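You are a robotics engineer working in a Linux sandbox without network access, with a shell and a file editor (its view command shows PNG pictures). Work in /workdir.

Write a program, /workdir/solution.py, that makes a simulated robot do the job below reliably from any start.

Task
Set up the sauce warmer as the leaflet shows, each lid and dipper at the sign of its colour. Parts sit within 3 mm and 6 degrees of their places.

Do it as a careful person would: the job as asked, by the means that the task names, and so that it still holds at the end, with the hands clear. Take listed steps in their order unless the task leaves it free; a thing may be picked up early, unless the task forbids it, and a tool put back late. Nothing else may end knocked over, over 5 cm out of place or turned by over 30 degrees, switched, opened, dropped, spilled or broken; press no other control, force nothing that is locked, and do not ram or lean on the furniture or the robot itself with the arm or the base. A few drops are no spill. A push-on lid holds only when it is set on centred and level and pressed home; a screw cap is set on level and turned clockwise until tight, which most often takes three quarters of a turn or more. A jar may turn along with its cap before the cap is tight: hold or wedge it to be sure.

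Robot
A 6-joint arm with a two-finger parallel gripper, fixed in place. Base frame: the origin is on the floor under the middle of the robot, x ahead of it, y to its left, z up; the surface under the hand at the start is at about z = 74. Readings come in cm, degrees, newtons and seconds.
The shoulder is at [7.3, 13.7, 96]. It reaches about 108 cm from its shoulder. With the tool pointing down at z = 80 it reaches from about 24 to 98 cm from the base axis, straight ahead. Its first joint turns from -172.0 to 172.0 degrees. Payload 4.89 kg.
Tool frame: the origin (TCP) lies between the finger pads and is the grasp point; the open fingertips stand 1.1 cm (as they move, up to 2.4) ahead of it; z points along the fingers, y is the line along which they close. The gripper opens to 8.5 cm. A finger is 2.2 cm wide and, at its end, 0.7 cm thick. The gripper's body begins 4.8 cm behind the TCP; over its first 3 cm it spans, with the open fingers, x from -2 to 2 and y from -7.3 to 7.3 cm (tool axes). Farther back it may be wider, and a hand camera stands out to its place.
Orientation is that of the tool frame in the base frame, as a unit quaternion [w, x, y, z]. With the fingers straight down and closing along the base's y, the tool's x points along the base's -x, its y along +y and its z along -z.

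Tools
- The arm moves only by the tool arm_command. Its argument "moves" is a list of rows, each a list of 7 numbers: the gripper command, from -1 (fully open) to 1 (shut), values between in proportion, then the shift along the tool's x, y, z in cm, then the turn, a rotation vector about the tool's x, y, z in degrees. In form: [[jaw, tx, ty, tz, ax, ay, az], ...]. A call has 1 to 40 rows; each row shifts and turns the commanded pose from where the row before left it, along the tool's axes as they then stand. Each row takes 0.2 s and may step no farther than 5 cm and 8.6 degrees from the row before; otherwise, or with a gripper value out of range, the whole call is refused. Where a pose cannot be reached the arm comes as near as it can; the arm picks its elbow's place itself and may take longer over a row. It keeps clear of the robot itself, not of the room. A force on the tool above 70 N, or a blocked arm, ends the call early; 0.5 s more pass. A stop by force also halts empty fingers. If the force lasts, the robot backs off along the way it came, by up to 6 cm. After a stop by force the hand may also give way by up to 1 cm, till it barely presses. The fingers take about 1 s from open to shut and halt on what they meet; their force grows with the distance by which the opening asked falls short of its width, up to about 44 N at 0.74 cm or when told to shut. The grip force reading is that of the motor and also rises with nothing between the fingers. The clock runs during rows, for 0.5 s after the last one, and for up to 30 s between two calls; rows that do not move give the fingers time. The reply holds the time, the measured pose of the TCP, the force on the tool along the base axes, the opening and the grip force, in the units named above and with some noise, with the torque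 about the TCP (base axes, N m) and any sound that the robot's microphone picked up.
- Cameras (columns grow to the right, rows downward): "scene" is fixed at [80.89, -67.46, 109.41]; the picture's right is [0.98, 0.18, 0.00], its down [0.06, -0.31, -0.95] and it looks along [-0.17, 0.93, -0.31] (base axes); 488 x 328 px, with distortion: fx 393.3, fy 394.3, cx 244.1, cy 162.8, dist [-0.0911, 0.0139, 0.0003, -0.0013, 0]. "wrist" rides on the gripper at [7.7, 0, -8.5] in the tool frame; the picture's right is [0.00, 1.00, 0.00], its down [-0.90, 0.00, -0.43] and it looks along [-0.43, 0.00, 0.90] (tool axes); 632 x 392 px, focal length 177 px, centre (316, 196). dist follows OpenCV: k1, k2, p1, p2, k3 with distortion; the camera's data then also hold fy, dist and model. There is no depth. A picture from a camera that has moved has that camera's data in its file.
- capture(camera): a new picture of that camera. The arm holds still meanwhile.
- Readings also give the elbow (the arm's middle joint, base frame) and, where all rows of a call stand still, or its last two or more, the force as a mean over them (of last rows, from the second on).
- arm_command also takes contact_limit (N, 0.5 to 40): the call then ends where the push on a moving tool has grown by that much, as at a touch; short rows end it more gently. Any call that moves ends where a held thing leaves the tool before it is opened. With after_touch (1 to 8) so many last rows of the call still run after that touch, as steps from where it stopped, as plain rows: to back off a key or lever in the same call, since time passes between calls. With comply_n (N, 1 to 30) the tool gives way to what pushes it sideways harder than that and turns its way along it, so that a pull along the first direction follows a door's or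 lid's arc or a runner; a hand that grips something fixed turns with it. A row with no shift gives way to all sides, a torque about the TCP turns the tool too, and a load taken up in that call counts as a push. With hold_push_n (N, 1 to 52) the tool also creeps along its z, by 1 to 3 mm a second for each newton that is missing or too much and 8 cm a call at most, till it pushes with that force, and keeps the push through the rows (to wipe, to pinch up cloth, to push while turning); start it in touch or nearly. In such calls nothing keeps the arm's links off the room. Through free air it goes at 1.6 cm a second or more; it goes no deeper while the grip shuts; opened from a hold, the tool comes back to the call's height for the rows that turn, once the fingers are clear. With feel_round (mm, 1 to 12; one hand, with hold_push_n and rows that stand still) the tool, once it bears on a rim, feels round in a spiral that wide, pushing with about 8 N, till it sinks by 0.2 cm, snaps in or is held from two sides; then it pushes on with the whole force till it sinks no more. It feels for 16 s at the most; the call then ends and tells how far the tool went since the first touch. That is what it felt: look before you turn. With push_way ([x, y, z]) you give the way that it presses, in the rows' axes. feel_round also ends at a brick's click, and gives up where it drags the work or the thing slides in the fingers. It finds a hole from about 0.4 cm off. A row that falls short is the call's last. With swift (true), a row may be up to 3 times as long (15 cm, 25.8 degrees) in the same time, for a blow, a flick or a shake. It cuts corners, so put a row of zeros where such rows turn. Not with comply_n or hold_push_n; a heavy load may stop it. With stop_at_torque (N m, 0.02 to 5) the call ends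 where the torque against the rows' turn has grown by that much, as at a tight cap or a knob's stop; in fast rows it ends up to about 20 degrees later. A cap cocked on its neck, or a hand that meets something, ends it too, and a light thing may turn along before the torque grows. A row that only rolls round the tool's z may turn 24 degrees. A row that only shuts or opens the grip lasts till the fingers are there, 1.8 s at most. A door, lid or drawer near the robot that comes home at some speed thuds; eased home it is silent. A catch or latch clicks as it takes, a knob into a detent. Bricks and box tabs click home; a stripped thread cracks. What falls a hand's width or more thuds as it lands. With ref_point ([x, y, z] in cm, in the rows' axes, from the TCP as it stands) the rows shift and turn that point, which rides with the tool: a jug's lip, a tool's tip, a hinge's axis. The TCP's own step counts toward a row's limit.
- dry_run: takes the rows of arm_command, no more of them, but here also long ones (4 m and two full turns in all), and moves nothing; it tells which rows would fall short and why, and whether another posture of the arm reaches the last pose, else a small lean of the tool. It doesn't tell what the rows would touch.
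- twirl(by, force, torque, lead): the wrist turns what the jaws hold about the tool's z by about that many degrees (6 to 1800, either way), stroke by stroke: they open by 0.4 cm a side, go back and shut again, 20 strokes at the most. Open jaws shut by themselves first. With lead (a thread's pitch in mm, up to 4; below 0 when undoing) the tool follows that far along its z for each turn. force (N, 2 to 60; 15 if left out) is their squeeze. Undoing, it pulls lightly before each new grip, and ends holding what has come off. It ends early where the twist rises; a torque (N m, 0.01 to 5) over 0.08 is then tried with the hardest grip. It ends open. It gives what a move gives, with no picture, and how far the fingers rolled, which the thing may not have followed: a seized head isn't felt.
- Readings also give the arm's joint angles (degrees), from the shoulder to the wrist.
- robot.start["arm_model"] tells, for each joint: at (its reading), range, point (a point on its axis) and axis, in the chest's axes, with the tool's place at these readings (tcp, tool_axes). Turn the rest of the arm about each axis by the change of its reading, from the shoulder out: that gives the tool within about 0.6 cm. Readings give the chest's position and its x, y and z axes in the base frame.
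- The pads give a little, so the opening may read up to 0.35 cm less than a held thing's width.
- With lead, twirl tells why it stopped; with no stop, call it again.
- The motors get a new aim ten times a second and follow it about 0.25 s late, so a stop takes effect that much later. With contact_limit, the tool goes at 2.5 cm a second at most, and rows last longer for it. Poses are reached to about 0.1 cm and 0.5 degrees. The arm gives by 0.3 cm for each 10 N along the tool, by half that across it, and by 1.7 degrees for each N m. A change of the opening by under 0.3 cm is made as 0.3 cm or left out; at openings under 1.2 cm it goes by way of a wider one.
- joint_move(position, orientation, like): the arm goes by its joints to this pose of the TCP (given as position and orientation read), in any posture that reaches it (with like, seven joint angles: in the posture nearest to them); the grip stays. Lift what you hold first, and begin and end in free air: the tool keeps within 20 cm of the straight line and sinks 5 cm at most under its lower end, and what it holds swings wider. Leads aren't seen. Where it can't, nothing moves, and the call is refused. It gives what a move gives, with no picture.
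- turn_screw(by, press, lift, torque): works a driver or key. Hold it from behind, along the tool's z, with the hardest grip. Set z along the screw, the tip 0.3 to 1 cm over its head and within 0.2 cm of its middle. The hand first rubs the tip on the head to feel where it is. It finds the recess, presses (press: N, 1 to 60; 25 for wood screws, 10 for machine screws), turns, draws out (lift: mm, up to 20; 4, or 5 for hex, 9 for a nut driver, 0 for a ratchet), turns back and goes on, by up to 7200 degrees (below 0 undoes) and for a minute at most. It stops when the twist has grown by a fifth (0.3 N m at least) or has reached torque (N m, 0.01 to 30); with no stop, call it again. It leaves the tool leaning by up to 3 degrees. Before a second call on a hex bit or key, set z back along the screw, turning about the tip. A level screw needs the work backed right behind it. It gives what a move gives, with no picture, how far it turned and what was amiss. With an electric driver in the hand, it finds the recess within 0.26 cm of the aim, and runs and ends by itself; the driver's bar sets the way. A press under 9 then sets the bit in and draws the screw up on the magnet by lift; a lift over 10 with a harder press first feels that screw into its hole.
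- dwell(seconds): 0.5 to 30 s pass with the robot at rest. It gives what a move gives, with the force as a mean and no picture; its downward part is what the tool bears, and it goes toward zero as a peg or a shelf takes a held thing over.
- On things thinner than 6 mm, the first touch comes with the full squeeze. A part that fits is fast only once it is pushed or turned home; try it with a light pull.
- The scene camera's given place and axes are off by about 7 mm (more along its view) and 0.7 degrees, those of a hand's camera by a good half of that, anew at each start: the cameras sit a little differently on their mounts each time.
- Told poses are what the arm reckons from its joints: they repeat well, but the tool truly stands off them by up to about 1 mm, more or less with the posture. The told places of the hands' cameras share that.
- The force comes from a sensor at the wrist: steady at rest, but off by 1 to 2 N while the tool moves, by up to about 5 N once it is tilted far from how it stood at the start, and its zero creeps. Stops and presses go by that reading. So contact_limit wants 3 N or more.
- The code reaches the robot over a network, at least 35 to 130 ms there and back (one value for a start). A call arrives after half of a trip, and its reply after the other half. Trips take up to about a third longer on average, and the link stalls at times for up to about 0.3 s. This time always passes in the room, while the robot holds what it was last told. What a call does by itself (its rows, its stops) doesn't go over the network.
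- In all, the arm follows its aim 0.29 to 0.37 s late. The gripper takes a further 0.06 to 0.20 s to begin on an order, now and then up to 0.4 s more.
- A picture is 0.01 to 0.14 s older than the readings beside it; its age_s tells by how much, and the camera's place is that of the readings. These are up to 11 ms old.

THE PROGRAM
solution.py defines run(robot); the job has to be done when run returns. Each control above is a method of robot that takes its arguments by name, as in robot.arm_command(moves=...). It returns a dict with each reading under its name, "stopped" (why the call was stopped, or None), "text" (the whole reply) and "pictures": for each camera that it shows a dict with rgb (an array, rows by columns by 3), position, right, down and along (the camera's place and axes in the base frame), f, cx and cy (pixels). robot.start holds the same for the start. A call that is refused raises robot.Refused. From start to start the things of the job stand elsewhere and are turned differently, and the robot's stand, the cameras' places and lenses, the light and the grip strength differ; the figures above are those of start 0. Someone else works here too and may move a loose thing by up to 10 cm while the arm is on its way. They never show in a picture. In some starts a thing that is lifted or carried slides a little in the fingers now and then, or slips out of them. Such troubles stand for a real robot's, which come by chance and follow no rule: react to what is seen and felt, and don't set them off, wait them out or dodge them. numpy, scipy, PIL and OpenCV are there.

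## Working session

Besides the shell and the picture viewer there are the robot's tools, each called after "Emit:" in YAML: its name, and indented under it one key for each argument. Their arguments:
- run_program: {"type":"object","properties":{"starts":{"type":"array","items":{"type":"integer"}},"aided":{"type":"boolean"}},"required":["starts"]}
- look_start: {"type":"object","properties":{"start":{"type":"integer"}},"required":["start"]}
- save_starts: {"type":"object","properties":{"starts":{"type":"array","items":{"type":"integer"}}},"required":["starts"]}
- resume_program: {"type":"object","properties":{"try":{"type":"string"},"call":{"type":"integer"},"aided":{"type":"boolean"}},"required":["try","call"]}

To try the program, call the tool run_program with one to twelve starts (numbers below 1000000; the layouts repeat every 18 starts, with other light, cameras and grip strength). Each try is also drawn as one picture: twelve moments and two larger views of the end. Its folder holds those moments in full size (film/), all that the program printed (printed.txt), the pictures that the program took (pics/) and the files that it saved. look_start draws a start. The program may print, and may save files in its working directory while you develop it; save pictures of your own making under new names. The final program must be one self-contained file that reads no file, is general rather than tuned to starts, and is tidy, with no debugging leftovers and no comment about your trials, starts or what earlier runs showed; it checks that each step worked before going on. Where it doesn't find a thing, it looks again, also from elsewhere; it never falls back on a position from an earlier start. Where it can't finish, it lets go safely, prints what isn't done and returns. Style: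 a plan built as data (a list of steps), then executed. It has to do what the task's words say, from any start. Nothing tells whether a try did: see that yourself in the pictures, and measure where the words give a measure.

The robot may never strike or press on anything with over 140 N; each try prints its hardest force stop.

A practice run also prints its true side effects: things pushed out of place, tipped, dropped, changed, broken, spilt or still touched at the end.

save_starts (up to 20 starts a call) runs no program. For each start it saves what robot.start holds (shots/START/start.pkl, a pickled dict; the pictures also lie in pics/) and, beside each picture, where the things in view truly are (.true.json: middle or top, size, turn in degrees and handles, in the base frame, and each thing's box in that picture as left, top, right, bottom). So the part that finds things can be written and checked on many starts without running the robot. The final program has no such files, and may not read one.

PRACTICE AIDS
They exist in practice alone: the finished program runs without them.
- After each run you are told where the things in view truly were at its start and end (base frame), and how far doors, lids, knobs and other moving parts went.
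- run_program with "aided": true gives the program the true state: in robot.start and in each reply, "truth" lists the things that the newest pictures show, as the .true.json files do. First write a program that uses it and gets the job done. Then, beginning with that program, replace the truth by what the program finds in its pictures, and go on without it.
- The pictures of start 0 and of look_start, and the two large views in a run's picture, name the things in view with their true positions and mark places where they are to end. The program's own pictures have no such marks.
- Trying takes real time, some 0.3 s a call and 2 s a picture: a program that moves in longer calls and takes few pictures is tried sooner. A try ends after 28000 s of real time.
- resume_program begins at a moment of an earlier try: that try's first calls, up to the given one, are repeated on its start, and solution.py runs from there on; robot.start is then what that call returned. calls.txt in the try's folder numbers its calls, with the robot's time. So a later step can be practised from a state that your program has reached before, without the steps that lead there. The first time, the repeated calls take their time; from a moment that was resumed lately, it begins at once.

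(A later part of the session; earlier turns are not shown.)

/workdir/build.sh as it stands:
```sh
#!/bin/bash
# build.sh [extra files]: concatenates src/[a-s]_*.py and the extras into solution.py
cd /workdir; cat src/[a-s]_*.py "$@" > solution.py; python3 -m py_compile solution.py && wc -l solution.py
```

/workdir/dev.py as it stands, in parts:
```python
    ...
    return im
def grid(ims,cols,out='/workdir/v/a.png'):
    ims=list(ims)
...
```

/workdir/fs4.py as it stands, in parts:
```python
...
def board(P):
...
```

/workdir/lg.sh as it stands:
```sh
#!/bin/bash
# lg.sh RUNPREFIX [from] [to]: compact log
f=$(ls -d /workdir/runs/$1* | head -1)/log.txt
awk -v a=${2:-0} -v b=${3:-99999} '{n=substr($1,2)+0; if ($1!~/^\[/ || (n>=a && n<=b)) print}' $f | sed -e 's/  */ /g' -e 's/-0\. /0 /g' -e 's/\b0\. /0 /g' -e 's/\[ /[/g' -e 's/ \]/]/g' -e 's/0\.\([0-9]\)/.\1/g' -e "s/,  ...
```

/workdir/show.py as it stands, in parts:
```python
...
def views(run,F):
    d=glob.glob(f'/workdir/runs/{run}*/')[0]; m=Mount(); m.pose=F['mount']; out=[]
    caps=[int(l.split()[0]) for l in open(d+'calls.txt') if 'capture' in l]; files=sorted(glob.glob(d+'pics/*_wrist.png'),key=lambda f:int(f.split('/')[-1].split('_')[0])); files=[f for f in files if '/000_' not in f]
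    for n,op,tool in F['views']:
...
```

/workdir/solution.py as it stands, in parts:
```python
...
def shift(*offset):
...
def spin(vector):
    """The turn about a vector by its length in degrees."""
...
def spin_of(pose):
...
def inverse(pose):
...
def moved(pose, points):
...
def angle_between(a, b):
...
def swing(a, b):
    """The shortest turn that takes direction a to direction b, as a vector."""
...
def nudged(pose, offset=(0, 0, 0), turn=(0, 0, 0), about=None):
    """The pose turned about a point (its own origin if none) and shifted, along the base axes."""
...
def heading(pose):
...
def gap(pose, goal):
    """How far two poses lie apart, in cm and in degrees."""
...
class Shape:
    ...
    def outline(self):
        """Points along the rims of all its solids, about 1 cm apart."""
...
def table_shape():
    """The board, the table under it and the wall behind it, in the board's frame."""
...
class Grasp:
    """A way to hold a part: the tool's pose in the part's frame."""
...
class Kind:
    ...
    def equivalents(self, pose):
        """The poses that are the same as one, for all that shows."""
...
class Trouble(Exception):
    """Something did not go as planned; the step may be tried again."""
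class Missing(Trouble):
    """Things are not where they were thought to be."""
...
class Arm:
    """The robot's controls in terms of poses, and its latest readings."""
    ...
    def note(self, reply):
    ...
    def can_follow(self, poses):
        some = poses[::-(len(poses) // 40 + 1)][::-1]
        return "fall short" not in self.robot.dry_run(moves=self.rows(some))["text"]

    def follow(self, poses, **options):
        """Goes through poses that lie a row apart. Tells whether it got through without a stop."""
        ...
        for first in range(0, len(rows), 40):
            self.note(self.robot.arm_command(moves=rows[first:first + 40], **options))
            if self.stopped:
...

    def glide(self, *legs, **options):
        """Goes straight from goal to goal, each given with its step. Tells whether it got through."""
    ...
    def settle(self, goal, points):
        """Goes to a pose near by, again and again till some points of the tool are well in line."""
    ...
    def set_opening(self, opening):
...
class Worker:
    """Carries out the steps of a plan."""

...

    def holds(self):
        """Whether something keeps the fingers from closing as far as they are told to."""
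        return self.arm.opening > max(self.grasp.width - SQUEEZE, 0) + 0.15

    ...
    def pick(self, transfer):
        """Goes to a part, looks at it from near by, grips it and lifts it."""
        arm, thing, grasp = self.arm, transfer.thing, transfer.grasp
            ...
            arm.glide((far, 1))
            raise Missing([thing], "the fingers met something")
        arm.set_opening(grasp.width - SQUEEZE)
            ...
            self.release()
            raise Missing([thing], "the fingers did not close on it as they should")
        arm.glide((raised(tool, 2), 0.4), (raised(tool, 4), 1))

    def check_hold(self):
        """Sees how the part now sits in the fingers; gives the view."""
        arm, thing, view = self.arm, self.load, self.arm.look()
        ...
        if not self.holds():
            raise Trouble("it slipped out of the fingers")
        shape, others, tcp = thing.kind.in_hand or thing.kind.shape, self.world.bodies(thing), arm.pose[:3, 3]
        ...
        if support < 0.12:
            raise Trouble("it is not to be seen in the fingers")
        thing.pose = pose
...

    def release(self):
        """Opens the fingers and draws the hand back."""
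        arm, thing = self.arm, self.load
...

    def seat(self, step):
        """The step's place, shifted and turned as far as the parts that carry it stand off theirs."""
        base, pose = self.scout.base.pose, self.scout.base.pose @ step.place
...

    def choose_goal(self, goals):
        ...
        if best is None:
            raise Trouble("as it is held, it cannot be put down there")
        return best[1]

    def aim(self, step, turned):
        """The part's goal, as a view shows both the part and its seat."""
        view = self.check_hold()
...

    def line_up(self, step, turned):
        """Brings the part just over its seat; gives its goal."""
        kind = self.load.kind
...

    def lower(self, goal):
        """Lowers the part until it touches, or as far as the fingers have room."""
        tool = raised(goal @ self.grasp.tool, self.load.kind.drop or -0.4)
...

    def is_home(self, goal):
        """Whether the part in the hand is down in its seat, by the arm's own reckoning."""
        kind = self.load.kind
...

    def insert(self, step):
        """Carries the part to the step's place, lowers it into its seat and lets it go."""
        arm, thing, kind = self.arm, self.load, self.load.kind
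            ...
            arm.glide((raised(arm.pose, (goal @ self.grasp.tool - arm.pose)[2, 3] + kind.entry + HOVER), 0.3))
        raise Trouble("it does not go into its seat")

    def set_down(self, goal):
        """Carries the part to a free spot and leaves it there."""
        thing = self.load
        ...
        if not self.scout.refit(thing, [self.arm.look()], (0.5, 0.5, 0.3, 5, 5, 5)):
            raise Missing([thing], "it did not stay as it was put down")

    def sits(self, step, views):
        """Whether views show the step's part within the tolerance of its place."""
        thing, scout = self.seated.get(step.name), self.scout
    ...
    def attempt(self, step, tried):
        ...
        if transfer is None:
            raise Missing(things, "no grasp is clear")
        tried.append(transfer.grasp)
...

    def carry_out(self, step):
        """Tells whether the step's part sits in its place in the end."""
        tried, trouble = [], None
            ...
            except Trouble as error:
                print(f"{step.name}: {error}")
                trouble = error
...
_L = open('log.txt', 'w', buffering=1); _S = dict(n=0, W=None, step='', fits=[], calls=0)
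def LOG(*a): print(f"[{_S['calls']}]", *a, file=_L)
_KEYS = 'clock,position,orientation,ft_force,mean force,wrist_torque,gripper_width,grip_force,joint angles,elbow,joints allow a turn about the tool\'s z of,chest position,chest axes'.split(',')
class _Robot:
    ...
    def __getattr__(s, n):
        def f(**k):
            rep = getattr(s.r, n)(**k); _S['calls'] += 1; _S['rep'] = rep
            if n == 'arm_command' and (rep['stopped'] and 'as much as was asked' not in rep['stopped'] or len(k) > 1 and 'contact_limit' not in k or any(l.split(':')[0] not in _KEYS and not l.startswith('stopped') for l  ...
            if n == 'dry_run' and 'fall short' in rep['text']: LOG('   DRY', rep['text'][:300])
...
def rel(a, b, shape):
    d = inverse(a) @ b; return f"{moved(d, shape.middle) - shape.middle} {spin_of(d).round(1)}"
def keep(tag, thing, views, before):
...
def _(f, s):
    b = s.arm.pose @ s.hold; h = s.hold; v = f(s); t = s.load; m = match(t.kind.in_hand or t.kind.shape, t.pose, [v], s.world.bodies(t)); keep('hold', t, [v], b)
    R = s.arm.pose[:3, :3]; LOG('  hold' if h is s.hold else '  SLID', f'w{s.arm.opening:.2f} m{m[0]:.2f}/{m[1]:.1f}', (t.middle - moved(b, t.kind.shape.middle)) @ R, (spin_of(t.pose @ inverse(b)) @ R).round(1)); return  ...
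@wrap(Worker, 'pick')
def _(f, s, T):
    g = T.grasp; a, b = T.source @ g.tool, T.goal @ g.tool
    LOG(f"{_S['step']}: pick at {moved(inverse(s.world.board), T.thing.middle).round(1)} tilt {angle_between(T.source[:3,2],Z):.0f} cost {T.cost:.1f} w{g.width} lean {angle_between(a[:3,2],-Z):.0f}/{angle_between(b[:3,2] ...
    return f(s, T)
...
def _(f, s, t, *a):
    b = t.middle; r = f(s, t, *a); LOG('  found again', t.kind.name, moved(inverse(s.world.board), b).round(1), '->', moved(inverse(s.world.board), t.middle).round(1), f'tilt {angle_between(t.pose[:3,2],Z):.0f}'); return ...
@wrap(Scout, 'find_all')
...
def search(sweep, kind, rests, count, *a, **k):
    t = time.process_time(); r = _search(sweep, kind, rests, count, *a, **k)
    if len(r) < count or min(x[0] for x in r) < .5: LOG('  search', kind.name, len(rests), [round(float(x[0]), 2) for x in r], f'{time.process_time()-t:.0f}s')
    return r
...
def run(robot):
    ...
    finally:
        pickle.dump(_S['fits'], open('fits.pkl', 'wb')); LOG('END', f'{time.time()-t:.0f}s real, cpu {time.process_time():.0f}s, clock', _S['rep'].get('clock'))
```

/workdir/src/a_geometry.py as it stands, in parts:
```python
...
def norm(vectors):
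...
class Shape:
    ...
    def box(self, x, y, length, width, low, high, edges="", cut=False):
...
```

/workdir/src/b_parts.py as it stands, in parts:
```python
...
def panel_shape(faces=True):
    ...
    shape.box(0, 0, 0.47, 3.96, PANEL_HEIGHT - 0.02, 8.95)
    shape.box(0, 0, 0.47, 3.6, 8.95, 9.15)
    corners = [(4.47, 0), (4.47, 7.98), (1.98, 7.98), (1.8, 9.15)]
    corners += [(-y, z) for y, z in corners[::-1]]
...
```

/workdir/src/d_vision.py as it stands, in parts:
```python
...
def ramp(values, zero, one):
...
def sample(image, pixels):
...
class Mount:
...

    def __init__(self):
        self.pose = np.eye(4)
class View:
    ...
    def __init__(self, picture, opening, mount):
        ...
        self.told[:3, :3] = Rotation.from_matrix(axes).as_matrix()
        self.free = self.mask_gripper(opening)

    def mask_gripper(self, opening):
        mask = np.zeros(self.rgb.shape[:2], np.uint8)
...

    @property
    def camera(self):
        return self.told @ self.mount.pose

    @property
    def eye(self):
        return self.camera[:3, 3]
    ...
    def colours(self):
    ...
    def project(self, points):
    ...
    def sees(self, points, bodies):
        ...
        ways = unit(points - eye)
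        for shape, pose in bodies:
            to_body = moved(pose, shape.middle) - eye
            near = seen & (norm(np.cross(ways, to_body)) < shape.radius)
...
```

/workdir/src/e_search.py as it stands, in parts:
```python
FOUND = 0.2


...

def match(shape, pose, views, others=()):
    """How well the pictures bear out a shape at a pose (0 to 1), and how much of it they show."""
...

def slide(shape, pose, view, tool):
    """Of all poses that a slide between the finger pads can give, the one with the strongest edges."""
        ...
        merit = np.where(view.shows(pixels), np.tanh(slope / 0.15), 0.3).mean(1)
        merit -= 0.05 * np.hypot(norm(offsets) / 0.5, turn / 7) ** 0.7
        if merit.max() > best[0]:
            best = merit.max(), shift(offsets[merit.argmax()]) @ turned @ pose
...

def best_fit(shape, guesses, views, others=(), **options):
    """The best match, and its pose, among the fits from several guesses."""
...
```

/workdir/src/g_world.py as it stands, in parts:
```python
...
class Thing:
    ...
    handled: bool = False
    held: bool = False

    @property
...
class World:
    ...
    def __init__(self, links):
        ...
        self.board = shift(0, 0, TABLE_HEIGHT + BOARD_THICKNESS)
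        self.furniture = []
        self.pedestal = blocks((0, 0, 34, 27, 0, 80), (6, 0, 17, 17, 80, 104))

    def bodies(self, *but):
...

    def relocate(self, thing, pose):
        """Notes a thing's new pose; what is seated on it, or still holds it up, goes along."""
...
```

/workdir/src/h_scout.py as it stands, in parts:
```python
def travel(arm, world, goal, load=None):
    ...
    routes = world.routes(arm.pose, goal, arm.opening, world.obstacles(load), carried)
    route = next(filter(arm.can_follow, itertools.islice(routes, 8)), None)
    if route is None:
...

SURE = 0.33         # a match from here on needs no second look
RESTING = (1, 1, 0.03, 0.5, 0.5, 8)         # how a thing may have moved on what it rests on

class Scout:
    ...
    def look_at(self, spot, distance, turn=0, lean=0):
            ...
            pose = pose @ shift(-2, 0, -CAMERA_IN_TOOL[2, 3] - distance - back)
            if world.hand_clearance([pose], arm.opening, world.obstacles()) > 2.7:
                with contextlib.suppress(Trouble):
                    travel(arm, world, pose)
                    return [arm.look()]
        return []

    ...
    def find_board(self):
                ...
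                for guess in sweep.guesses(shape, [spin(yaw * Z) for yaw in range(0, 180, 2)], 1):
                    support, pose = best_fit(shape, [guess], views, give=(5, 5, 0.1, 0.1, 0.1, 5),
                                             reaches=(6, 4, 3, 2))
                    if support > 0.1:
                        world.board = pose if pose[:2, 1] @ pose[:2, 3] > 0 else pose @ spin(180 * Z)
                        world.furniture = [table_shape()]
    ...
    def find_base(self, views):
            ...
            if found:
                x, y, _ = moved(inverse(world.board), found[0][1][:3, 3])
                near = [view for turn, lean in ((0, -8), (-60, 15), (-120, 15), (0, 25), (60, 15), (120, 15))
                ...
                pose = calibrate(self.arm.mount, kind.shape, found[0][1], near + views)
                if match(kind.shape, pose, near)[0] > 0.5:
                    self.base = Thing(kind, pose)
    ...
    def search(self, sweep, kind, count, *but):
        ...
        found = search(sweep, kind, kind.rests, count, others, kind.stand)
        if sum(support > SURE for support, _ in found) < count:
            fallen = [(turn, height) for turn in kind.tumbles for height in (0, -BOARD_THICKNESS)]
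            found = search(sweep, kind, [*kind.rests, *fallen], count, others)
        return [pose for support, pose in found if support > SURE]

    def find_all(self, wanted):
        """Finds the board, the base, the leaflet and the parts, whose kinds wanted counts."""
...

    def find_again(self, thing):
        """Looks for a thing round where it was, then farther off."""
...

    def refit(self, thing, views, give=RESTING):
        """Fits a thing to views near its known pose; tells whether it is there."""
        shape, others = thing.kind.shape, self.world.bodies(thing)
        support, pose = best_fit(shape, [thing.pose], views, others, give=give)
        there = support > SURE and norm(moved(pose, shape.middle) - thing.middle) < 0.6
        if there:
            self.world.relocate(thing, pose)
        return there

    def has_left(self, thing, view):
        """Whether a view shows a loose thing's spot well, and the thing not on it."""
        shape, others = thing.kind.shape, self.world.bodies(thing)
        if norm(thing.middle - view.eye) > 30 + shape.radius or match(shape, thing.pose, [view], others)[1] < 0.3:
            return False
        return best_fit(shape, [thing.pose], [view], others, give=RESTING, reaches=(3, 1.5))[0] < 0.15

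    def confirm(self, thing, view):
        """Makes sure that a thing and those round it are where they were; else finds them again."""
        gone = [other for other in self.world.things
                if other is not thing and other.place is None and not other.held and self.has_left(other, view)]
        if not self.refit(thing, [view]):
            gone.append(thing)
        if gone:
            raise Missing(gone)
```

```bash
cd /workdir && python3 - <<'E'
def sub(f,a,b,n=1):
    s=open(f).read(); assert a in s,(f,a); open(f,'w').write(s.replace(a,b,n))
sub('src/b_parts.py','shape.box(0, 0, 0.47, 3.6, 8.95, 9.15)','shape.box(0, 0, 0.47, 3.44, 8.95, 9.19)')
sub('src/b_parts.py','(1.8, 9.15)]','(1.72, 9.19)]')
sub('src/e_search.py','''        merit -= 0.05 * np.hypot(norm(offsets) / 0.5, turn / 7) ** 0.7
''','''        merit -= 0.07 * np.hypot(norm(offsets) / 0.5, turn / 5) ** 0.7 + 0.2 * np.maximum(offsets[:, 2], 0)
''')
E
python3 t10.py panel 012 014 015_start2 015_start4 | cut -c1-120 | awk '{$1="";$3="";print}' | sed 's/slide.*//' | paste - - -
```

```text
  	 281  0.26 foot [-0.07 -0. 0.1 ] 0.4 	 288  0.31 foot [-0.1 -0. 0.09] 0.1 
 293  0.32 foot [-0.04 -0. -0.01] 0.1 	 298  0.34 foot [-0.01 0. -0. ] 0.1 	 303  0.37 foot [-0.03 0. -0. ] 0.1 
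 310  0.42 foot [-0.04 0. -0. ] 0.0 	 315  0.40 foot [-0.03 0. 0.01] 0.2 	 320  0.38 foot [-0.05 0. -0.03] -0.2 
 325  0.38 foot [-0.02 0. 0. ] 0.0 	  	 126  0.25 foot [ 0.03 0. -0. ] 0.2 
 129  0.38 foot [-0.02 0. -0. ] 0.0 	 131  0.27 foot [0.02 0. 0. ] 0.2 	  
 144  0.28 foot [0.06 0. 0.1 ] 0.8 	 147  0.50 foot [ 0.11 -0. 0. ] 0.9 	 149  0.41 foot [0.12 0. 0.01] 0.8 
  	 114  0.34 foot [ 0. -0. 0.08] 0.2 	 117  0.33 foot [-0.03 -0. -0.01] -0.2 
 119  0.36 foot [-0.03 0. -0. ] -0.3 	  	 132  0.28 foot [0.06 0. 0.1 ] 0.5 
 135  0.29 foot [0.05 0. 0.1 ] 0.8 	 137  0.44 foot [0.09 0. 0.11] 0.7 	 140  0.28 foot [ 0.02 -0. -0. ] 0.1 
  	 113  0.44 foot [0.03 0. 0.08] 0.3 	 116  0.48 foot [-0.01 0. 0.1 ] 0.1 
 118  0.50 foot [0.07 0. 0. ] 0.4 	  	 130  0.42 foot [ 0.17 0. -0.01] -0.1 
 133  0.51 foot [ 0.21 0. -0.01] -0.4 	 135  0.46 foot [ 0.15 0. -0.01] -0.3 	 141  0.46 foot [ 0.22 0. -0.09] -0.1 
 143  0.47 foot [ 0.16 0. -0.01] -0.3 	 147  0.51 foot [-1.03 0. -0.24] -9.8 	 149  0.56 foot [-0.96 0. -0.3 ] -9.8 
 155  0.40 foot [-1.81 -0. -0.49] -16.5 	 157  0.48 foot [-1.89 0. -0.5 ] -16.8 	 163  0.47 foot [-1.87 0. -0.62] -17.0 
 166  0.54 foot [-1.79 -0. -0.72] -16.8 		
```

```bash
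cd /workdir && cat > pic.py <<'E'
# pic.py RUN cols scale call...: montage of the wrist pictures taken at these calls
import sys,glob,cv2,numpy as np
d=glob.glob(f'/workdir/runs/{sys.argv[1]}*/')[0]; cols,s=int(sys.argv[2]),float(sys.argv[3])
caps=[int(l.split()[0]) for l in open(d+'calls.txt') if 'capture' in l]; files=sorted((f for f in glob.glob(d+'pics/*_wrist.png') if '/000_' not in f),key=lambda f:int(f.split('/')[-1].split('_')[0])); caps=caps[-len(files):]
ims=[]
for n in map(int,sys.argv[4:]):
    i=int(np.argmin(abs(np.array(caps)-n))); im=cv2.resize((255*(cv2.imread(files[i])/255.)**.8).astype(np.uint8),None,fx=s,fy=s,interpolation=cv2.INTER_AREA if s<1 else cv2.INTER_CUBIC); cv2.putText(im,str(caps[i]),(3,14),0,.5,(0,255,255),1); ims.append(im)
while len(ims)%cols: ims.append(ims[0]*0)
cv2.imwrite('/workdir/v/a.png',np.vstack([np.hstack(ims[i:i+cols]) for i in range(0,len(ims),cols)]))
E
python3 pic.py 015_start2 2 1 135 140 145 148
```

```text
(no output)
```

View /workdir/v/a.png

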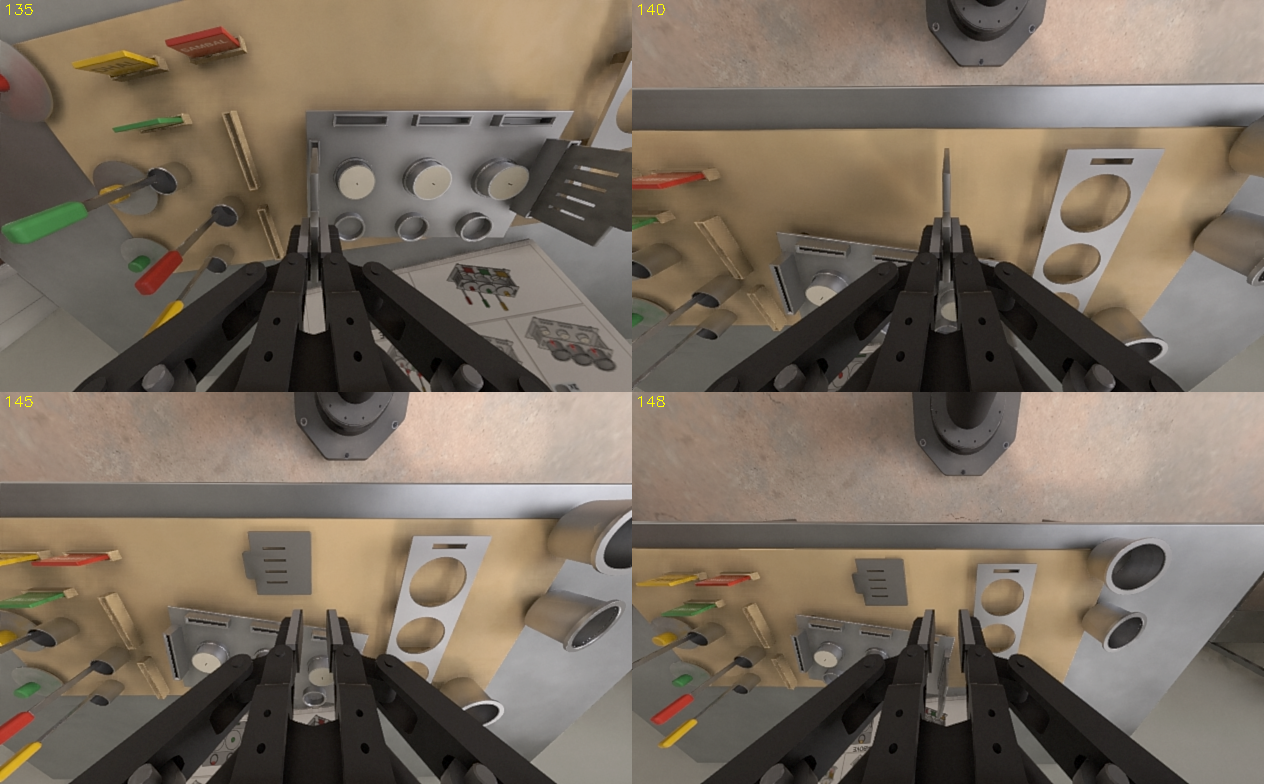

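```bash
cd /workdir && sed -i "s|s/0\\\\.\\\\(\[0-9\]\\\\)/.\\\\1/g|s/\\\\b0\\\\.\\\\([0-9]\\\\)/.\\\\1/g|" lg.sh && tail -1 lg.sh
python3 - <<'E'
def sub(f,a,b,n=1):
    s=open(f).read(); assert a in s,(f,a); open(f,'w').write(s.replace(a,b,n))
sub('src/d_vision.py','''        self.free = self.mask_gripper(opening)
''','''        self.free = self.mask_gripper(opening)
        self.carried = []       # the (shape, pose) in the fingers, which hides things in this view alone
''')
sub('src/d_vision.py','        for shape, pose in bodies:\n            to_body','        for shape, pose in [*bodies, *self.carried]:\n            to_body')
s=open('src/e_search.py').read()
i,j=s.index('def match('),s.index('def slide(')
s=s[:i]+'''@dataclass(frozen=True)
class Match:
    """How well pictures bear out a shape at a pose: its edges and its colours, each from 0 to 1."""
    pose: np.ndarray
    edges: float
    colours: float
    shown: float        # how much of it the pictures would show, all added up

    @property
    def support(self):
        return self.edges * self.colours


def match(shape, pose, views, others=()):
    met, count, agreed = 0.0, 0, {colour: [] for colour in shape.patches}
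    for view in views:
        points, tangents = view.edges_of(shape, pose, others)
        if len(points):
            offset, clear, _ = view.measure(moved(pose, points), tangents @ pose[:3, :3].T, 1.5)
            met += (clear * ramp(abs(offset), 1.4, 0.6)).sum()
            count += len(points)
        for colour, patch in shape.patches.items():
            patch = moved(pose, patch)
            patch = patch[view.sees(patch, others)]
            if len(patch):
                agreed[colour] += list(sample(view.colours[colour], view.project(patch)[0][None])[0])
    coloured = min((np.mean(values) for values in agreed.values() if values), default=1.0)
    return Match(pose, met / (count + 10), ramp(coloured, 0.15, 0.65), count / len(shape.points))


'''+s[j:]
i=s.index('def best_fit(')
s=s[:i]+'''def fitted(shape, guess, views, others=(), **options):
    return match(shape, fit(shape, guess, views, others, **options), views, others)


def search(sweep, kind, rests, count, others, stand=None):
    """The matches of up to count parts of a kind that lie in one of the rests, the best first."""
    candidates = []
    for turn, height in rests:
        for guess in sweep.guesses(kind.shape, ways_to_lie(kind, turn, height), count + 2, others):
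            if not overlaps(kind.shape, guess, others):
                hiding = [*others, (stand, guess)] if stand else others
                candidates.append(fitted(kind.shape, guess, sweep.views, hiding, give=(1, 1, 0.2, 8, 8, 8)))
    found, others = [], list(others)
    for candidate in sorted(candidates, key=lambda candidate: -candidate.support):
        if (len(found) < count and candidate.support > SURE and candidate.shown > 0.3
                and not overlaps(kind.shape, candidate.pose, others)):
            found.append(candidate)
            others.append((kind.shape, candidate.pose))
    return found


'''
s=s.replace('FOUND = 0.2\n','SURE = 0.33         # from this support on, a thing counts as found\n')
open('src/e_search.py','w').write(s)

sub('src/g_world.py','    held: bool = False\n','')
sub('src/g_world.py','''        self.furniture = []
''','''        self.furniture = []
        self.load = self.grasp = None       # the thing in the hand, which is not among the things
''')
sub('src/g_world.py','''    def relocate(self''','''    @property
    def carried(self):
        """The shape in the hand and its pose in the tool's frame, if there is one."""
        return self.load and (self.load.kind.shape, inverse(self.grasp.tool))

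    def relocate(self''')

s=open('src/h_scout.py').read()
s='''def travel(arm, world, goal):
    """Takes the hand, and what it holds, to a pose by a clear route."""
    routes = world.routes(arm.pose, goal, arm.opening, world.obstacles(), world.carried)
'''+s[s.index('    route = next('):]
s=s.replace('SURE = 0.33         # a match from here on needs no second look\nRESTING = (1, 1, 0.03, 0.5, 0.5, 8) ','RESTING = (0.1, 0.1, 0.03, 0.5, 0.5, 1.5) ')
s=s.replace('world.obstacles()) > 2.7','world.obstacles(), world.carried) > 2.7')
s=s.replace('''                    return [arm.look()]
''','''                    view = arm.look()
                    view.carried = [(world.carried[0], arm.pose @ world.carried[1])] if world.load else []
                    return [view]
''')
s=s.replace('''                    support, pose = best_fit(shape, [guess], views, give=(5, 5, 0.1, 0.1, 0.1, 5),
                                             reaches=(6, 4, 3, 2))
                    if support > 0.1:
''','''                    found = fitted(shape, guess, views, give=(5, 5, 0.1, 0.1, 0.1, 5), reaches=(6, 4, 3, 2))
                    if found.support > 0.1:
                        pose = found.pose
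''')
s=s.replace('found[0][1]','found[0].pose').replace('match(kind.shape, pose, near)[0]','match(kind.shape, pose, near).support')
s=s.replace('if sum(support > SURE for support, _ in found) < count:','if len(found) < count:').replace('[pose for support, pose in found if support > SURE]','[candidate.pose for candidate in found]')
i=s.index('    def refit(')
s=s[:i]+'''    def refit(self, thing, views, give=RESTING):
        """Fits a thing to views near its known pose; tells whether it is there."""
        shape = thing.kind.shape
        found = fitted(shape, thing.pose, views, self.world.bodies(thing), give=give, reaches=(3, 2, 1.5, 1.2))
        there = found.support > SURE and norm(moved(found.pose, shape.middle) - thing.middle) < 0.6
        if there:
            self.world.relocate(thing, found.pose)
        return there

    def has_left(self, thing, view):
        """Whether a view shows a loose thing's spot well, and the thing not on it."""
        shape, others = thing.kind.shape, self.world.bodies(thing)
        if norm(thing.middle - view.eye) > 30 + shape.radius:
            return False
        found = fitted(shape, thing.pose, [view], others, give=RESTING, reaches=(3, 1.5))
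        return found.shown > 0.25 and found.edges + 0.15 * found.colours < 0.3

    def confirm(self, thing, view):
        """Makes sure that a thing and the loose ones round it are where they were."""
        gone = [] if self.refit(thing, [view]) else [thing]
        gone += [other for other in self.world.things
                 if other is not thing and other.place is None and self.has_left(other, view)]
        if gone:
            raise Missing(gone)


'''
open('src/h_scout.py','w').write(s)
E
cat > src/m_worker.py <<'E'
# ---------------------------------------------------------------------------------- handling

SQUEEZE = 0.8       # the fingers are told to close this much farther than the part is wide
ATTEMPTS = 10
TOLERANCE = (0.3, 6.0)


class Worker:
    """Carries out the steps of a plan."""

    def __init__(self, robot):
        self.arm = Arm(robot)
        self.world = World(self.arm.links)
        self.scout = Scout(self.arm, self.world)
        self.seated = {}        # step's name: the thing that was put there
        self.hold = None        # the load's pose in the tool's frame since it was gripped or last slid

    def tool_for(self, pose, over=0.0):
        """The tool's pose that holds the load some way over a pose."""
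        return raised(pose @ self.world.grasp.tool, over)

    def holds(self):
        """Whether something keeps the fingers from closing as far as they are told to."""
        return self.arm.opening > max(self.world.grasp.width - SQUEEZE, 0) + 0.15

    def pick(self, transfer):
        """Goes to a part, looks at it from near by, grips it and lifts it."""
        arm, world, thing, grasp = self.arm, self.world, transfer.thing, transfer.grasp
        thing.pose = transfer.source
        arm.set_opening(grasp.opening)
        travel(arm, world, way_in(thing.pose @ grasp.tool, grasp)[0])
        self.scout.confirm(thing, arm.look())
        far, beside, tool = way_in(thing.pose @ grasp.tool, grasp)
        if not arm.glide((far, 0.5), (beside, 0.4), (tool, 0.3), contact_limit=8):
            arm.glide((far, 1))
            raise Missing([thing], "the fingers met something")
        arm.set_opening(grasp.width - SQUEEZE)
        world.things.remove(thing)
        world.load, world.grasp, self.hold = thing, grasp, inverse(grasp.tool)
        thing.place, thing.handled = None, True
        if not self.holds() or arm.opening > grasp.width + 0.4:
            self.release()
            raise Missing([thing], "the fingers did not close on it as they should")
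        arm.glide((raised(tool, 2), 0.4), (raised(tool, 4), 1))

    def check_hold(self):
        """Sees how the part now sits in the fingers; gives the view."""
        arm, world, kind = self.arm, self.world, self.world.load.kind
        if not self.holds():
            raise Trouble("it slipped out of the fingers")
        view, shape = arm.look(), kind.in_hand or kind.shape
        guess = slide(shape, arm.pose @ self.hold, view, arm.pose)
        slid = np.greater(gap(arm.pose @ self.hold, guess), (0.2, 2.5)).any()
        found = fitted(shape, guess if slid else arm.pose @ self.hold, [view], world.bodies(),
                       reaches=(2, 1.5, 1.2), give=(0.1, 0.03, 0.07, 0.5, 2, 0.5), axes=arm.pose[:3, :3])
        if found.edges < 0.15:
            raise Trouble("it is not to be seen in the fingers")
        if slid:
            self.hold = inverse(arm.pose) @ found.pose
        world.grasp = dataclasses.replace(world.grasp, tool=inverse(found.pose) @ arm.pose)
        view.carried = [(kind.shape, found.pose)]
        return view

    def release(self):
        """Opens the fingers and draws the hand back."""
        arm, world = self.arm, self.world
        world.load.pose = arm.pose @ inverse(world.grasp.tool)
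        world.things.append(world.load)
        world.load = None
        arm.set_opening(world.grasp.opening)
        arm.glide((arm.pose @ shift(0, 0, -2), 0.4), (arm.pose @ shift(0, 0, -BACK_OFF), 1.5))

    def seat(self, step):
        """The step's place, shifted and turned as far as the parts that carry it stand off theirs."""
        base, pose = self.scout.base.pose, self.scout.base.pose @ step.place
        due, found = [], []
        for carrier in map(self.seated.get, step.onto):
            anchor = np.clip((inverse(carrier.place) @ step.place)[:3, 3], *carrier.kind.shape.bounds)
            due.append(moved(base @ carrier.place, anchor) * (1, 1, 0))
            found.append(moved(carrier.pose, anchor) * (1, 1, 0))
        if not due:
            return pose
        return nudged(pose, np.mean(found, 0) - np.mean(due, 0), swing(due[-1] - due[0], found[-1] - found[0]))

    def choose_goal(self, goals):
        best = self.world.best_goal(self.world.load, self.world.grasp, goals, self.arm.pose)
        if best is None:
            raise Trouble("as it is held, it cannot be put down there")
        return best[1]

    def aim(self, step, turned):
        """The part's goal, as a view shows both the part and its seat."""
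        view = self.check_hold()
        self.scout.confirm(self.scout.base, view)
        for name in step.onto:
            self.scout.refit(self.seated[name], [view])
        return self.seat(step) @ turned

    def line_up(self, step, turned):
        """Brings the part just over its seat; gives its goal."""
        kind = self.world.load.kind
        self.arm.glide((self.tool_for(self.aim(step, turned), kind.entry + HOVER / 2), 0.5))
        goal = self.aim(step, turned)
        foot = kind.shape.outline[kind.shape.outline[:, 2] < 0.01]
        self.arm.settle(self.tool_for(goal, kind.entry + HOVER / 2), moved(self.world.carried[1], foot))
        return goal

    def lower(self, goal):
        """Lowers the part until it touches, or as far as the fingers have room."""
        depth = (self.tool_for(goal, self.world.load.kind.drop or -0.4) - self.arm.pose)[2, 3]
        self.arm.glide((raised(self.arm.pose, depth), 0.12), contact_limit=4)

    def is_home(self, goal):
        """Whether the part in the hand is down in its seat, by the arm's own reckoning."""
        kind = self.world.load.kind
        x, y, z = (self.arm.pose @ self.world.carried[1] - goal)[:3, 3]
        return np.hypot(x, y) < 0.4 and z - kind.drop < min(0.55 * kind.entry, 0.45)

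    def insert(self, step):
        """Carries the part to the step's place, lowers it into its seat and lets it go."""
        arm, thing, kind = self.arm, self.world.load, self.world.load.kind
        self.check_hold()
        goal = self.choose_goal(kind.equivalents(self.seat(step)))
        turned = inverse(self.seat(step)) @ goal
        travel(arm, self.world, self.tool_for(goal, kind.entry + 2 * HOVER))
        for attempt in range(4):
            goal = self.line_up(step, turned)
            self.lower(goal)
            if attempt and not self.is_home(goal):
                arm.follow([arm.pose] * 3, hold_push_n=8, feel_round=3, push_way=(-Z @ arm.pose[:3, :3]).tolist())
            if self.is_home(goal):
                self.release()
                thing.pose, thing.place, self.seated[step.name] = goal, step.place @ turned, thing
                return
            arm.glide((raised(arm.pose, (self.tool_for(goal, kind.entry + HOVER) - arm.pose)[2, 3]), 0.3))
        raise Trouble("it does not go into its seat")

    def set_down(self, goal):
        """Carries the part to a free spot and leaves it there."""
        thing = self.world.load
        self.check_hold()
        travel(self.arm, self.world, self.tool_for(goal, 2 * HOVER))
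        self.check_hold()
        self.arm.glide((self.tool_for(goal, HOVER), 0.5))
        self.lower(goal)
        self.release()
        if not self.scout.refit(thing, [self.arm.look()], (0.3, 0.3, 0.2, 5, 5, 5)):
            raise Missing([thing], "it did not stay as it was put down")

    def sits(self, step, views):
        """Whether views show the step's part within the tolerance of its place."""
        thing, scout = self.seated.get(step.name), self.scout
        if thing is None or thing.place is None:
            return False
        if not scout.refit(thing, views, (0.1, 0.1, 0.05, 1, 1, 3)):
            raise Missing([thing])
        off = inverse(scout.base.pose @ thing.place) @ thing.pose
        turn = norm(spin_of(off)) if thing.kind.symmetry else angle_between(off[:3, 2], Z)
        return norm(moved(off, thing.kind.shape.middle) - thing.kind.shape.middle) < TOLERANCE[0] and turn < TOLERANCE[1]

    def fetch(self, step, tried):
        """Picks up a part for the step or, if no grasp would bring it there, moves it to where one will."""
        world, kind, near = self.world, self.scout.kinds[step.kind], self.arm.pose
        things = [self.seated[step.name]] if step.name in self.seated else [
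            thing for thing in world.things if thing.kind is kind and thing not in self.seated.values()]
        goals = kind.equivalents(self.seat(step))
        direct = [transfer for thing in things if (transfer := world.transfer(thing, goals, near, tried))]
        transfer = min(direct, key=lambda option: option.cost) if direct else next(
            filter(None, (world.detour(thing, near, tried) for thing in things)), None)
        if transfer is None:
            raise Missing(things, "no grasp is clear")
        tried.append(transfer.grasp)
        self.pick(transfer)
        if not direct:
            self.set_down(transfer.goal)

    def attempt(self, step, tried):
        if not self.world.load:
            self.fetch(step, tried)
        if not self.world.load:
            return False
        self.insert(step)
        view = self.arm.look()
        self.scout.refit(self.scout.base, [view])
        return self.sits(step, [view])

    def recover(self, trouble):
        """Finds again what is no longer where it was."""
        lost = list(getattr(trouble, "things", []))
        if self.world.load and not self.holds():
            lost.append(self.world.load)
            self.release()
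        for thing in lost:
            self.scout.find_again(thing)

    def carry_out(self, step):
        """Tells whether the step's part sits in its place in the end."""
        tried, trouble = [], None
        for _ in range(ATTEMPTS):
            try:
                if trouble:
                    self.recover(trouble)
                trouble = None
                if self.attempt(step, tried):
                    return True
            except Trouble as error:
                print(f"{step.name}: {error}")
                trouble = error
        return False


E
cat > src/x_debug.py <<'E'


# ---- development only
import pickle, time, os, sys, traceback
np.set_printoptions(precision=2, suppress=True, linewidth=200)
_L = open('log.txt', 'w', buffering=1); _S = dict(n=0, W=None, step='', fits=[], calls=0, done=[], troubles=0)
_RES = open('/workdir/resume.txt').read().strip() if os.path.exists('/workdir/resume.txt') else None
_MAXT = int(open('/workdir/maxtrouble.txt').read()) if os.path.exists('/workdir/maxtrouble.txt') else 999
def LOG(*a): print(f"[{_S['calls']}]", *a, file=_L)
_KEYS = 'clock,position,orientation,ft_force,mean force,wrist_torque,gripper_width,grip_force,joint angles,elbow,joints allow a turn about the tool\'s z of,chest position,chest axes'.split(',')
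class _Robot:
    def __init__(s, r, start): s.r = r; s.start = start
    def __getattr__(s, n):
        def f(**k):
            rep = getattr(s.r, n)(**k); _S['calls'] += 1
            if n == 'arm_command':
                _S['rep'] = rep; extra = [l for l in rep['text'].strip().split('\n') if l.split(':')[0] not in _KEYS and not l.startswith('stopped')]
                if extra or rep['stopped'] and 'as much as was asked' not in rep['stopped']: LOG('   CMD', {a: b for a, b in k.items() if a != 'moves'}, rep['stopped'], '|', extra)
            if n == 'dry_run' and 'fall short' in rep['text']: LOG('   DRY', rep['text'][:300])
            return rep
        return f
_look = Arm.look
def look(s):
    v = _look(s); v.n = _S['calls']; v.opening = s.opening; v.tool = s.pose; return v
Arm.look = look
def rel(a, b, shape):
    d = inverse(a) @ b; return f"{moved(d, shape.middle) - shape.middle} {spin_of(d).round(1)}"
def keep(tag, thing, views, before, pose=None):
    W = _S['W']; _S['fits'].append(dict(tag=tag, step=_S['step'], kind=thing.kind.name, before=before, pose=(thing.pose if pose is None else pose).copy(), views=[(v.n, v.opening, v.tool) for v in views], mount=W.arm.mount.pose, board=W.world.board, place=thing.place,
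        carried=[(W.world.load.kind.name, p) for _, p in views[0].carried if W.world.load and thing is not W.world.load],
        others=[(t.kind.name, t.pose.copy()) for t in W.world.things if t is not thing], stands=[(t.kind.name, p) for t, (_, p) in W.world.stands.items()]))
def wrap(cls, name):
    def deco(g):
        f = getattr(cls, name); setattr(cls, name, lambda s, *a, **k: g(f, s, *a, **k))
    return deco
def mm(m): return f'e{m.edges:.2f} c{m.colours:.1f} s{m.shown:.1f}'
@wrap(Scout, 'refit')
def _(f, s, thing, views, *a, **k):
    b = thing.pose.copy(); r = f(s, thing, views, *a, **k); m = match(thing.kind.shape, thing.pose, views, s.world.bodies(thing))
    keep('refit', thing, views, b)
    if not r or gap(b, thing.pose)[0] > .1 or m.support < .45: LOG('  refit', thing.kind.name, r, mm(m), rel(b, thing.pose, thing.kind.shape))
    return r
@wrap(Scout, 'has_left')
def _(f, s, thing, view):
    r = f(s, thing, view)
    if r: LOG('  LEFT', thing.kind.name, mm(match(thing.kind.shape, thing.pose, [view], s.world.bodies(thing)))); keep('left', thing, [view], thing.pose)
    return r
@wrap(Worker, 'check_hold')
def _(f, s):
    b = s.arm.pose @ s.hold; h = s.hold; v = f(s); t = s.world.load; c, v.carried = v.carried, []; p = c[0][1]; m = match(t.kind.in_hand or t.kind.shape, p, [v], s.world.bodies()); keep('hold', t, [v], b, p); v.carried = c
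    R = s.arm.pose[:3, :3]; LOG('  hold' if h is s.hold else '  SLID', f'w{s.arm.opening:.2f}', mm(m), (p - b)[:3, 3] @ R, (spin_of(p @ inverse(b)) @ R).round(1)); return v
@wrap(Worker, 'pick')
def _(f, s, T):
    g = T.grasp; a, b = T.source @ g.tool, T.goal @ g.tool
    LOG(f"{_S['step']}: pick at {moved(inverse(s.world.board), T.thing.middle).round(1)} tilt {angle_between(T.source[:3,2],Z):.0f} cost {T.cost:.1f} w{g.width} lean {angle_between(a[:3,2],-Z):.0f}/{angle_between(b[:3,2],-Z):.0f} clr {s.world.pick_clearance(T.thing,g,T.source):.1f}/{s.world.place_clearance(T.thing,g,T.goal):.1f}")
    return f(s, T)
@wrap(Worker, 'is_home')
def _(f, s, goal):
    r = f(s, goal); LOG('  home', r, (s.arm.pose @ s.world.carried[1] - goal)[:3, 3] @ s.scout.base.pose[:3, :3], 'stopped' if s.arm.stopped else 'no stop'); return r
@wrap(Worker, 'sits')
def _(f, s, step, views):
    r = f(s, step, views); t = s.seated.get(step.name)
    if t is not None and t.place is not None: LOG('  SITS', step.name, r, rel(s.scout.base.pose @ t.place, t.pose, t.kind.shape))
    return r
def dump(s):
    w = s.world; T = w.things + ([w.load] if w.load else [])
    pickle.dump(dict(things=[(t.kind.name, t.pose, t.place, t.handled) for t in T], stands={T.index(t): p for t, (_, p) in w.stands.items()}, board=w.board, mount=s.arm.mount.pose, jaw=s.arm.jaw,
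        seated={n: T.index(t) for n, t in s.seated.items()}, done=_S['done'], calls=_S['calls'], start={k: v for k, v in s.arm.robot.start.items() if k != 'pictures'}, rep={k: v for k, v in _S['rep'].items() if k != 'pictures'},
        load=w.load and (w.grasp.tool, w.grasp.width, w.grasp.cost, w.grasp.sidle, s.hold)), open(f"state{_S['calls']}.pkl", 'wb'))
def restore(s, D):
    w = s.world; T = [Thing(s.scout.kinds[n], p, pl, h) for n, p, pl, h in D['things']]; w.things = list(T); s.scout.base = [t for t in T if t.kind.name == 'base'][0]
    w.stands = {T[i]: (T[i].kind.stand, p) for i, p in D['stands'].items()}; w.board = D['board']; w.furniture = [table_shape()]; s.arm.mount.pose = D['mount']; s.arm.jaw = D['jaw']; s.arm.note(D['rep'])
    s.seated = {n: T[i] for n, i in D['seated'].items()}; _S['done'] = D['done']; _S['calls'] = D['calls']; _S['rep'] = D['rep']
    if D['load']: w.load = w.things.pop(); w.grasp = Grasp(*D['load'][:4]); s.hold = D['load'][4]
@wrap(Worker, 'attempt')
def _(f, s, *a):
    dump(s); return f(s, *a)
@wrap(Worker, 'carry_out')
def _(f, s, step):
    if _RES and step.name in _S['done']: return True
    _S['step'] = step.name; r = f(s, step)
    if r: _S['done'].append(step.name)
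    return r
@wrap(Worker, 'recover')
def _(f, s, tr):
    LOG(' TROUBLE', tr); _S['troubles'] += 1
    if _S['troubles'] > _MAXT: raise KeyboardInterrupt
    return f(s, tr)
@wrap(Worker, '__init__')
def _(f, s, r):
    _S['W'] = s; return f(s, r)
@wrap(Scout, 'find_again')
def _(f, s, t, *a):
    b = t.middle; r = f(s, t, *a); LOG('  found again', t.kind.name, moved(inverse(s.world.board), b).round(1), '->', moved(inverse(s.world.board), t.middle).round(1), f'tilt {angle_between(t.pose[:3,2],Z):.0f}'); return r
@wrap(Scout, 'find_all')
def _(f, s, w):
    if _RES: return restore(_S['W'], pickle.load(open('/workdir/' + _RES, 'rb')))
    r = f(s, w); LOG('board', s.world.board[:3, 3], round(heading(s.world.board), 1), 'mount', s.arm.mount.pose[:3, 3], spin_of(s.arm.mount.pose), 'base', s.base.pose[:3, 3], spin_of(spin(-heading(s.base.pose) * Z) @ s.base.pose)); return r
_search = search
def search(sweep, kind, rests, count, *a, **k):
    t = time.process_time(); r = _search(sweep, kind, rests, count, *a, **k)
    if len(r) < count or min(x.support for x in r) < .5 or _S['step']: LOG('  search', kind.name, len(rests), [mm(x) for x in r], f'{time.process_time()-t:.0f}s')
    return r
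_run = run
def run(robot):
    t = time.time()
    try: _run(_Robot(robot, pickle.load(open('/workdir/' + _RES, 'rb'))['start'] if _RES else robot.start))
    except KeyboardInterrupt: LOG('too many troubles')
    except Exception: LOG(traceback.format_exc()); raise
    finally:
        pickle.dump(_S['fits'], open('fits.pkl', 'wb')); LOG('END', f'{time.time()-t:.0f}s real, cpu {time.process_time():.0f}s, clock', _S['rep'].get('clock'))
E
echo 4 > maxtrouble.txt; ./build.sh src/x_debug.py; python3 -m pyflakes solution.py 2>/dev/null | head
```

```text
awk -v a=${2:-0} -v b=${3:-99999} '{n=substr($1,2)+0; if ($1!~/^\[/ || (n>=a && n<=b)) print}' $f | sed -e 's/  */ /g' -e 's/-0\. /0 /g' -e 's/\b0\. /0 /g' -e 's/\[ /[/g' -e 's/ \]/]/g' -e 's/\b0\.\([0-9]\)/.\1/g' -e "s/, 'push_way[^}]*//" -e 's/; the commanded pose[^|]*//' | cut -c1-${W:-170}
1760 solution.py
```

Emit:
run_program:
  starts: [2,4]

```text
start 2: the program ran to its end; ended at 383 s after 224 calls; force stops 0; side effects: none; picture: runs/016_start2/film.png
truly, at the start (base frame, cm): warmer base middle [61.6, 30.1, 77.0], turned -55.0 degrees; warming candle middle [44.1, 26.1, 76.1], turned -144.0 degrees; sauce pot middle [17.0, 44.3, 77.6], turned 23.0 degrees; yellow knob lid middle [85.8, -2.3, 76.6], turned -45.0 degrees; yellow dipper middle [89.4, 13.2, 82.0], turned 146.0 degrees; yellow dhal sign middle [70.0, -4.2, 77.2], turned -45.0 degrees; warming candle middle [46.1, 11.5, 75.7], turned 106.0 degrees; sauce pot middle [23.2, 55.0, 77.2], turned -45.0 degrees; green knob lid middle [97.2, 3.1, 76.6], turned -104.0 degrees; green dipper middle [79.8, 2.6, 82.0], turned -151.0 degrees; green chutney sign middle [73.9, -0.4, 77.2], turned -45.0 degrees; warming candle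 middle [65.6, -8.3, 75.7], turned 162.0 degrees; sauce pot middle [42.2, 62.6, 77.6], turned -165.0 degrees; red knob lid middle [79.3, -15.6, 76.6], turned 62.0 degrees; red dipper middle [80.2, 10.8, 82.0], turned -137.0 degrees; red sambal sign middle [63.6, 2.1, 77.2], turned -45.0 degrees
truly, at the end (base frame, cm): warmer base middle [61.6, 30.1, 77.0], turned -55.0 degrees; warming candle middle [55.6, 37.0, 77.9], turned -153.0 degrees; sauce pot middle [17.0, 44.3, 77.6], turned 23.0 degrees; yellow knob lid middle [85.8, -2.3, 76.6], turned -45.0 degrees; yellow dipper middle [89.4, 13.2, 82.0], turned 146.0 degrees; yellow dhal sign middle [70.0, -4.2, 77.2], turned -45.0 degrees; warming candle middle [65.9, 22.2, 77.9], turned 127.0 degrees; sauce pot middle [23.2, 55.0, 77.2], turned -45.0 degrees; green knob lid middle [97.2, 3.1, 76.6], turned -104.0 degrees; green dipper middle [79.8, 2.6, 82.0], turned -151.0 degrees; green chutney sign middle [73.9, -0.4, 77.2], turned -45.0 degrees; warming candle middle [60.8, 29.5, 77.9], turned -148.0 degrees; sauce pot middle [42.2, 62.6, 77.6], turned -165.0 degrees; red knob lid middle [79.3, -15.6, 76.6], turned 62.0 degrees; red dipper middle [80.2, 10.8, 82.0], turned -137.0 degrees; red sambal sign middle [63.6, 2.1, 77.2], turned -45.0 degrees
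top plate: it slipped out of the fingers
top plate: the arm was stopped on its way: stopped in row 5: the held thing left the tool; the commanded pose is now the measured one
top plate: no grasp is clear
top plate: no grasp is clear
top plate: no grasp is clear

start 4: the program ran to its end; ended at 282 s after 156 calls; force stops 0; side effects: cw rack is still touched; picture: runs/016_start4/film.png
truly, at the start (base frame, cm): warmer base middle [59.9, 23.3, 77.0], turned -44.0 degrees; warming candle middle [57.6, -6.4, 76.1], turned 130.0 degrees; sauce pot middle [19.6, 37.5, 77.6], turned -44.0 degrees; yellow knob lid middle [83.2, -8.4, 76.6], turned -44.0 degrees; yellow dipper middle [85.6, 11.4, 82.0], turned -133.0 degrees; yellow dhal sign middle [67.5, -10.6, 77.2], turned -44.0 degrees; warming candle middle [36.4, 19.8, 76.1], turned -24.0 degrees; sauce pot middle [27.6, 45.7, 77.6], turned -44.0 degrees; green dipper middle [75.8, -4.4, 82.0], turned -165.0 degrees; green chutney sign middle [71.3, -6.6, 77.2], turned -44.0 degrees; warming candle middle [46.9, 18.1, 76.1], turned -141.0 degrees; sauce pot middle [36.9, 56.9, 77.6], turned 76.0 degrees; red knob lid middle [78.1, -22.4, 76.4], turned 149.0 degrees; red dipper middle [79.4, 4.1, 82.0], turned -65.0 degrees; red sambal sign middle [61.0, -4.3, 77.2], turned -44.0 degrees; end panel middle [68.9, 2.7, 79.6], turned -44.0 degrees
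truly, at the end (base frame, cm): warmer base middle [59.9, 23.3, 77.0], turned -44.0 degrees; warming candle middle [59.3, 22.5, 77.9], turned 160.0 degrees; sauce pot middle [19.6, 37.5, 77.6], turned -44.0 degrees; yellow knob lid middle [83.2, -8.4, 76.6], turned -44.0 degrees; yellow dipper middle [85.6, 11.4, 82.0], turned -133.0 degrees; yellow dhal sign middle [67.5, -10.6, 77.2], turned -44.0 degrees; sauce pot middle [27.6, 45.7, 77.6], turned -44.0 degrees; green dipper middle [75.8, -4.4, 82.0], turned -165.0 degrees; green chutney sign middle [71.3, -6.6, 77.2], turned -44.0 degrees; warming candle middle [65.6, 16.3, 77.9], turned -110.0 degrees; sauce pot middle [36.9, 56.9, 77.6], turned 76.0 degrees; red knob lid middle [78.1, -22.4, 76.4], turned 149.0 degrees; red dipper middle [79.4, 4.1, 82.0], turned -65.0 degrees; red sambal sign middle [61.0, -4.3, 77.2], turned -44.0 degrees; end panel middle [49.2, 32.4, 81.4], turned -44.0 degrees; end panel middle [69.3, 12.8, 81.4], turned -44.0 degrees
top plate: it is not to be seen in the fingers
top plate: it is not to be seen in the fingers
top plate: it is not to be seen in the fingers
top plate: it is not to be seen in the fingers
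top plate: it is not to be seen in the fingers
```

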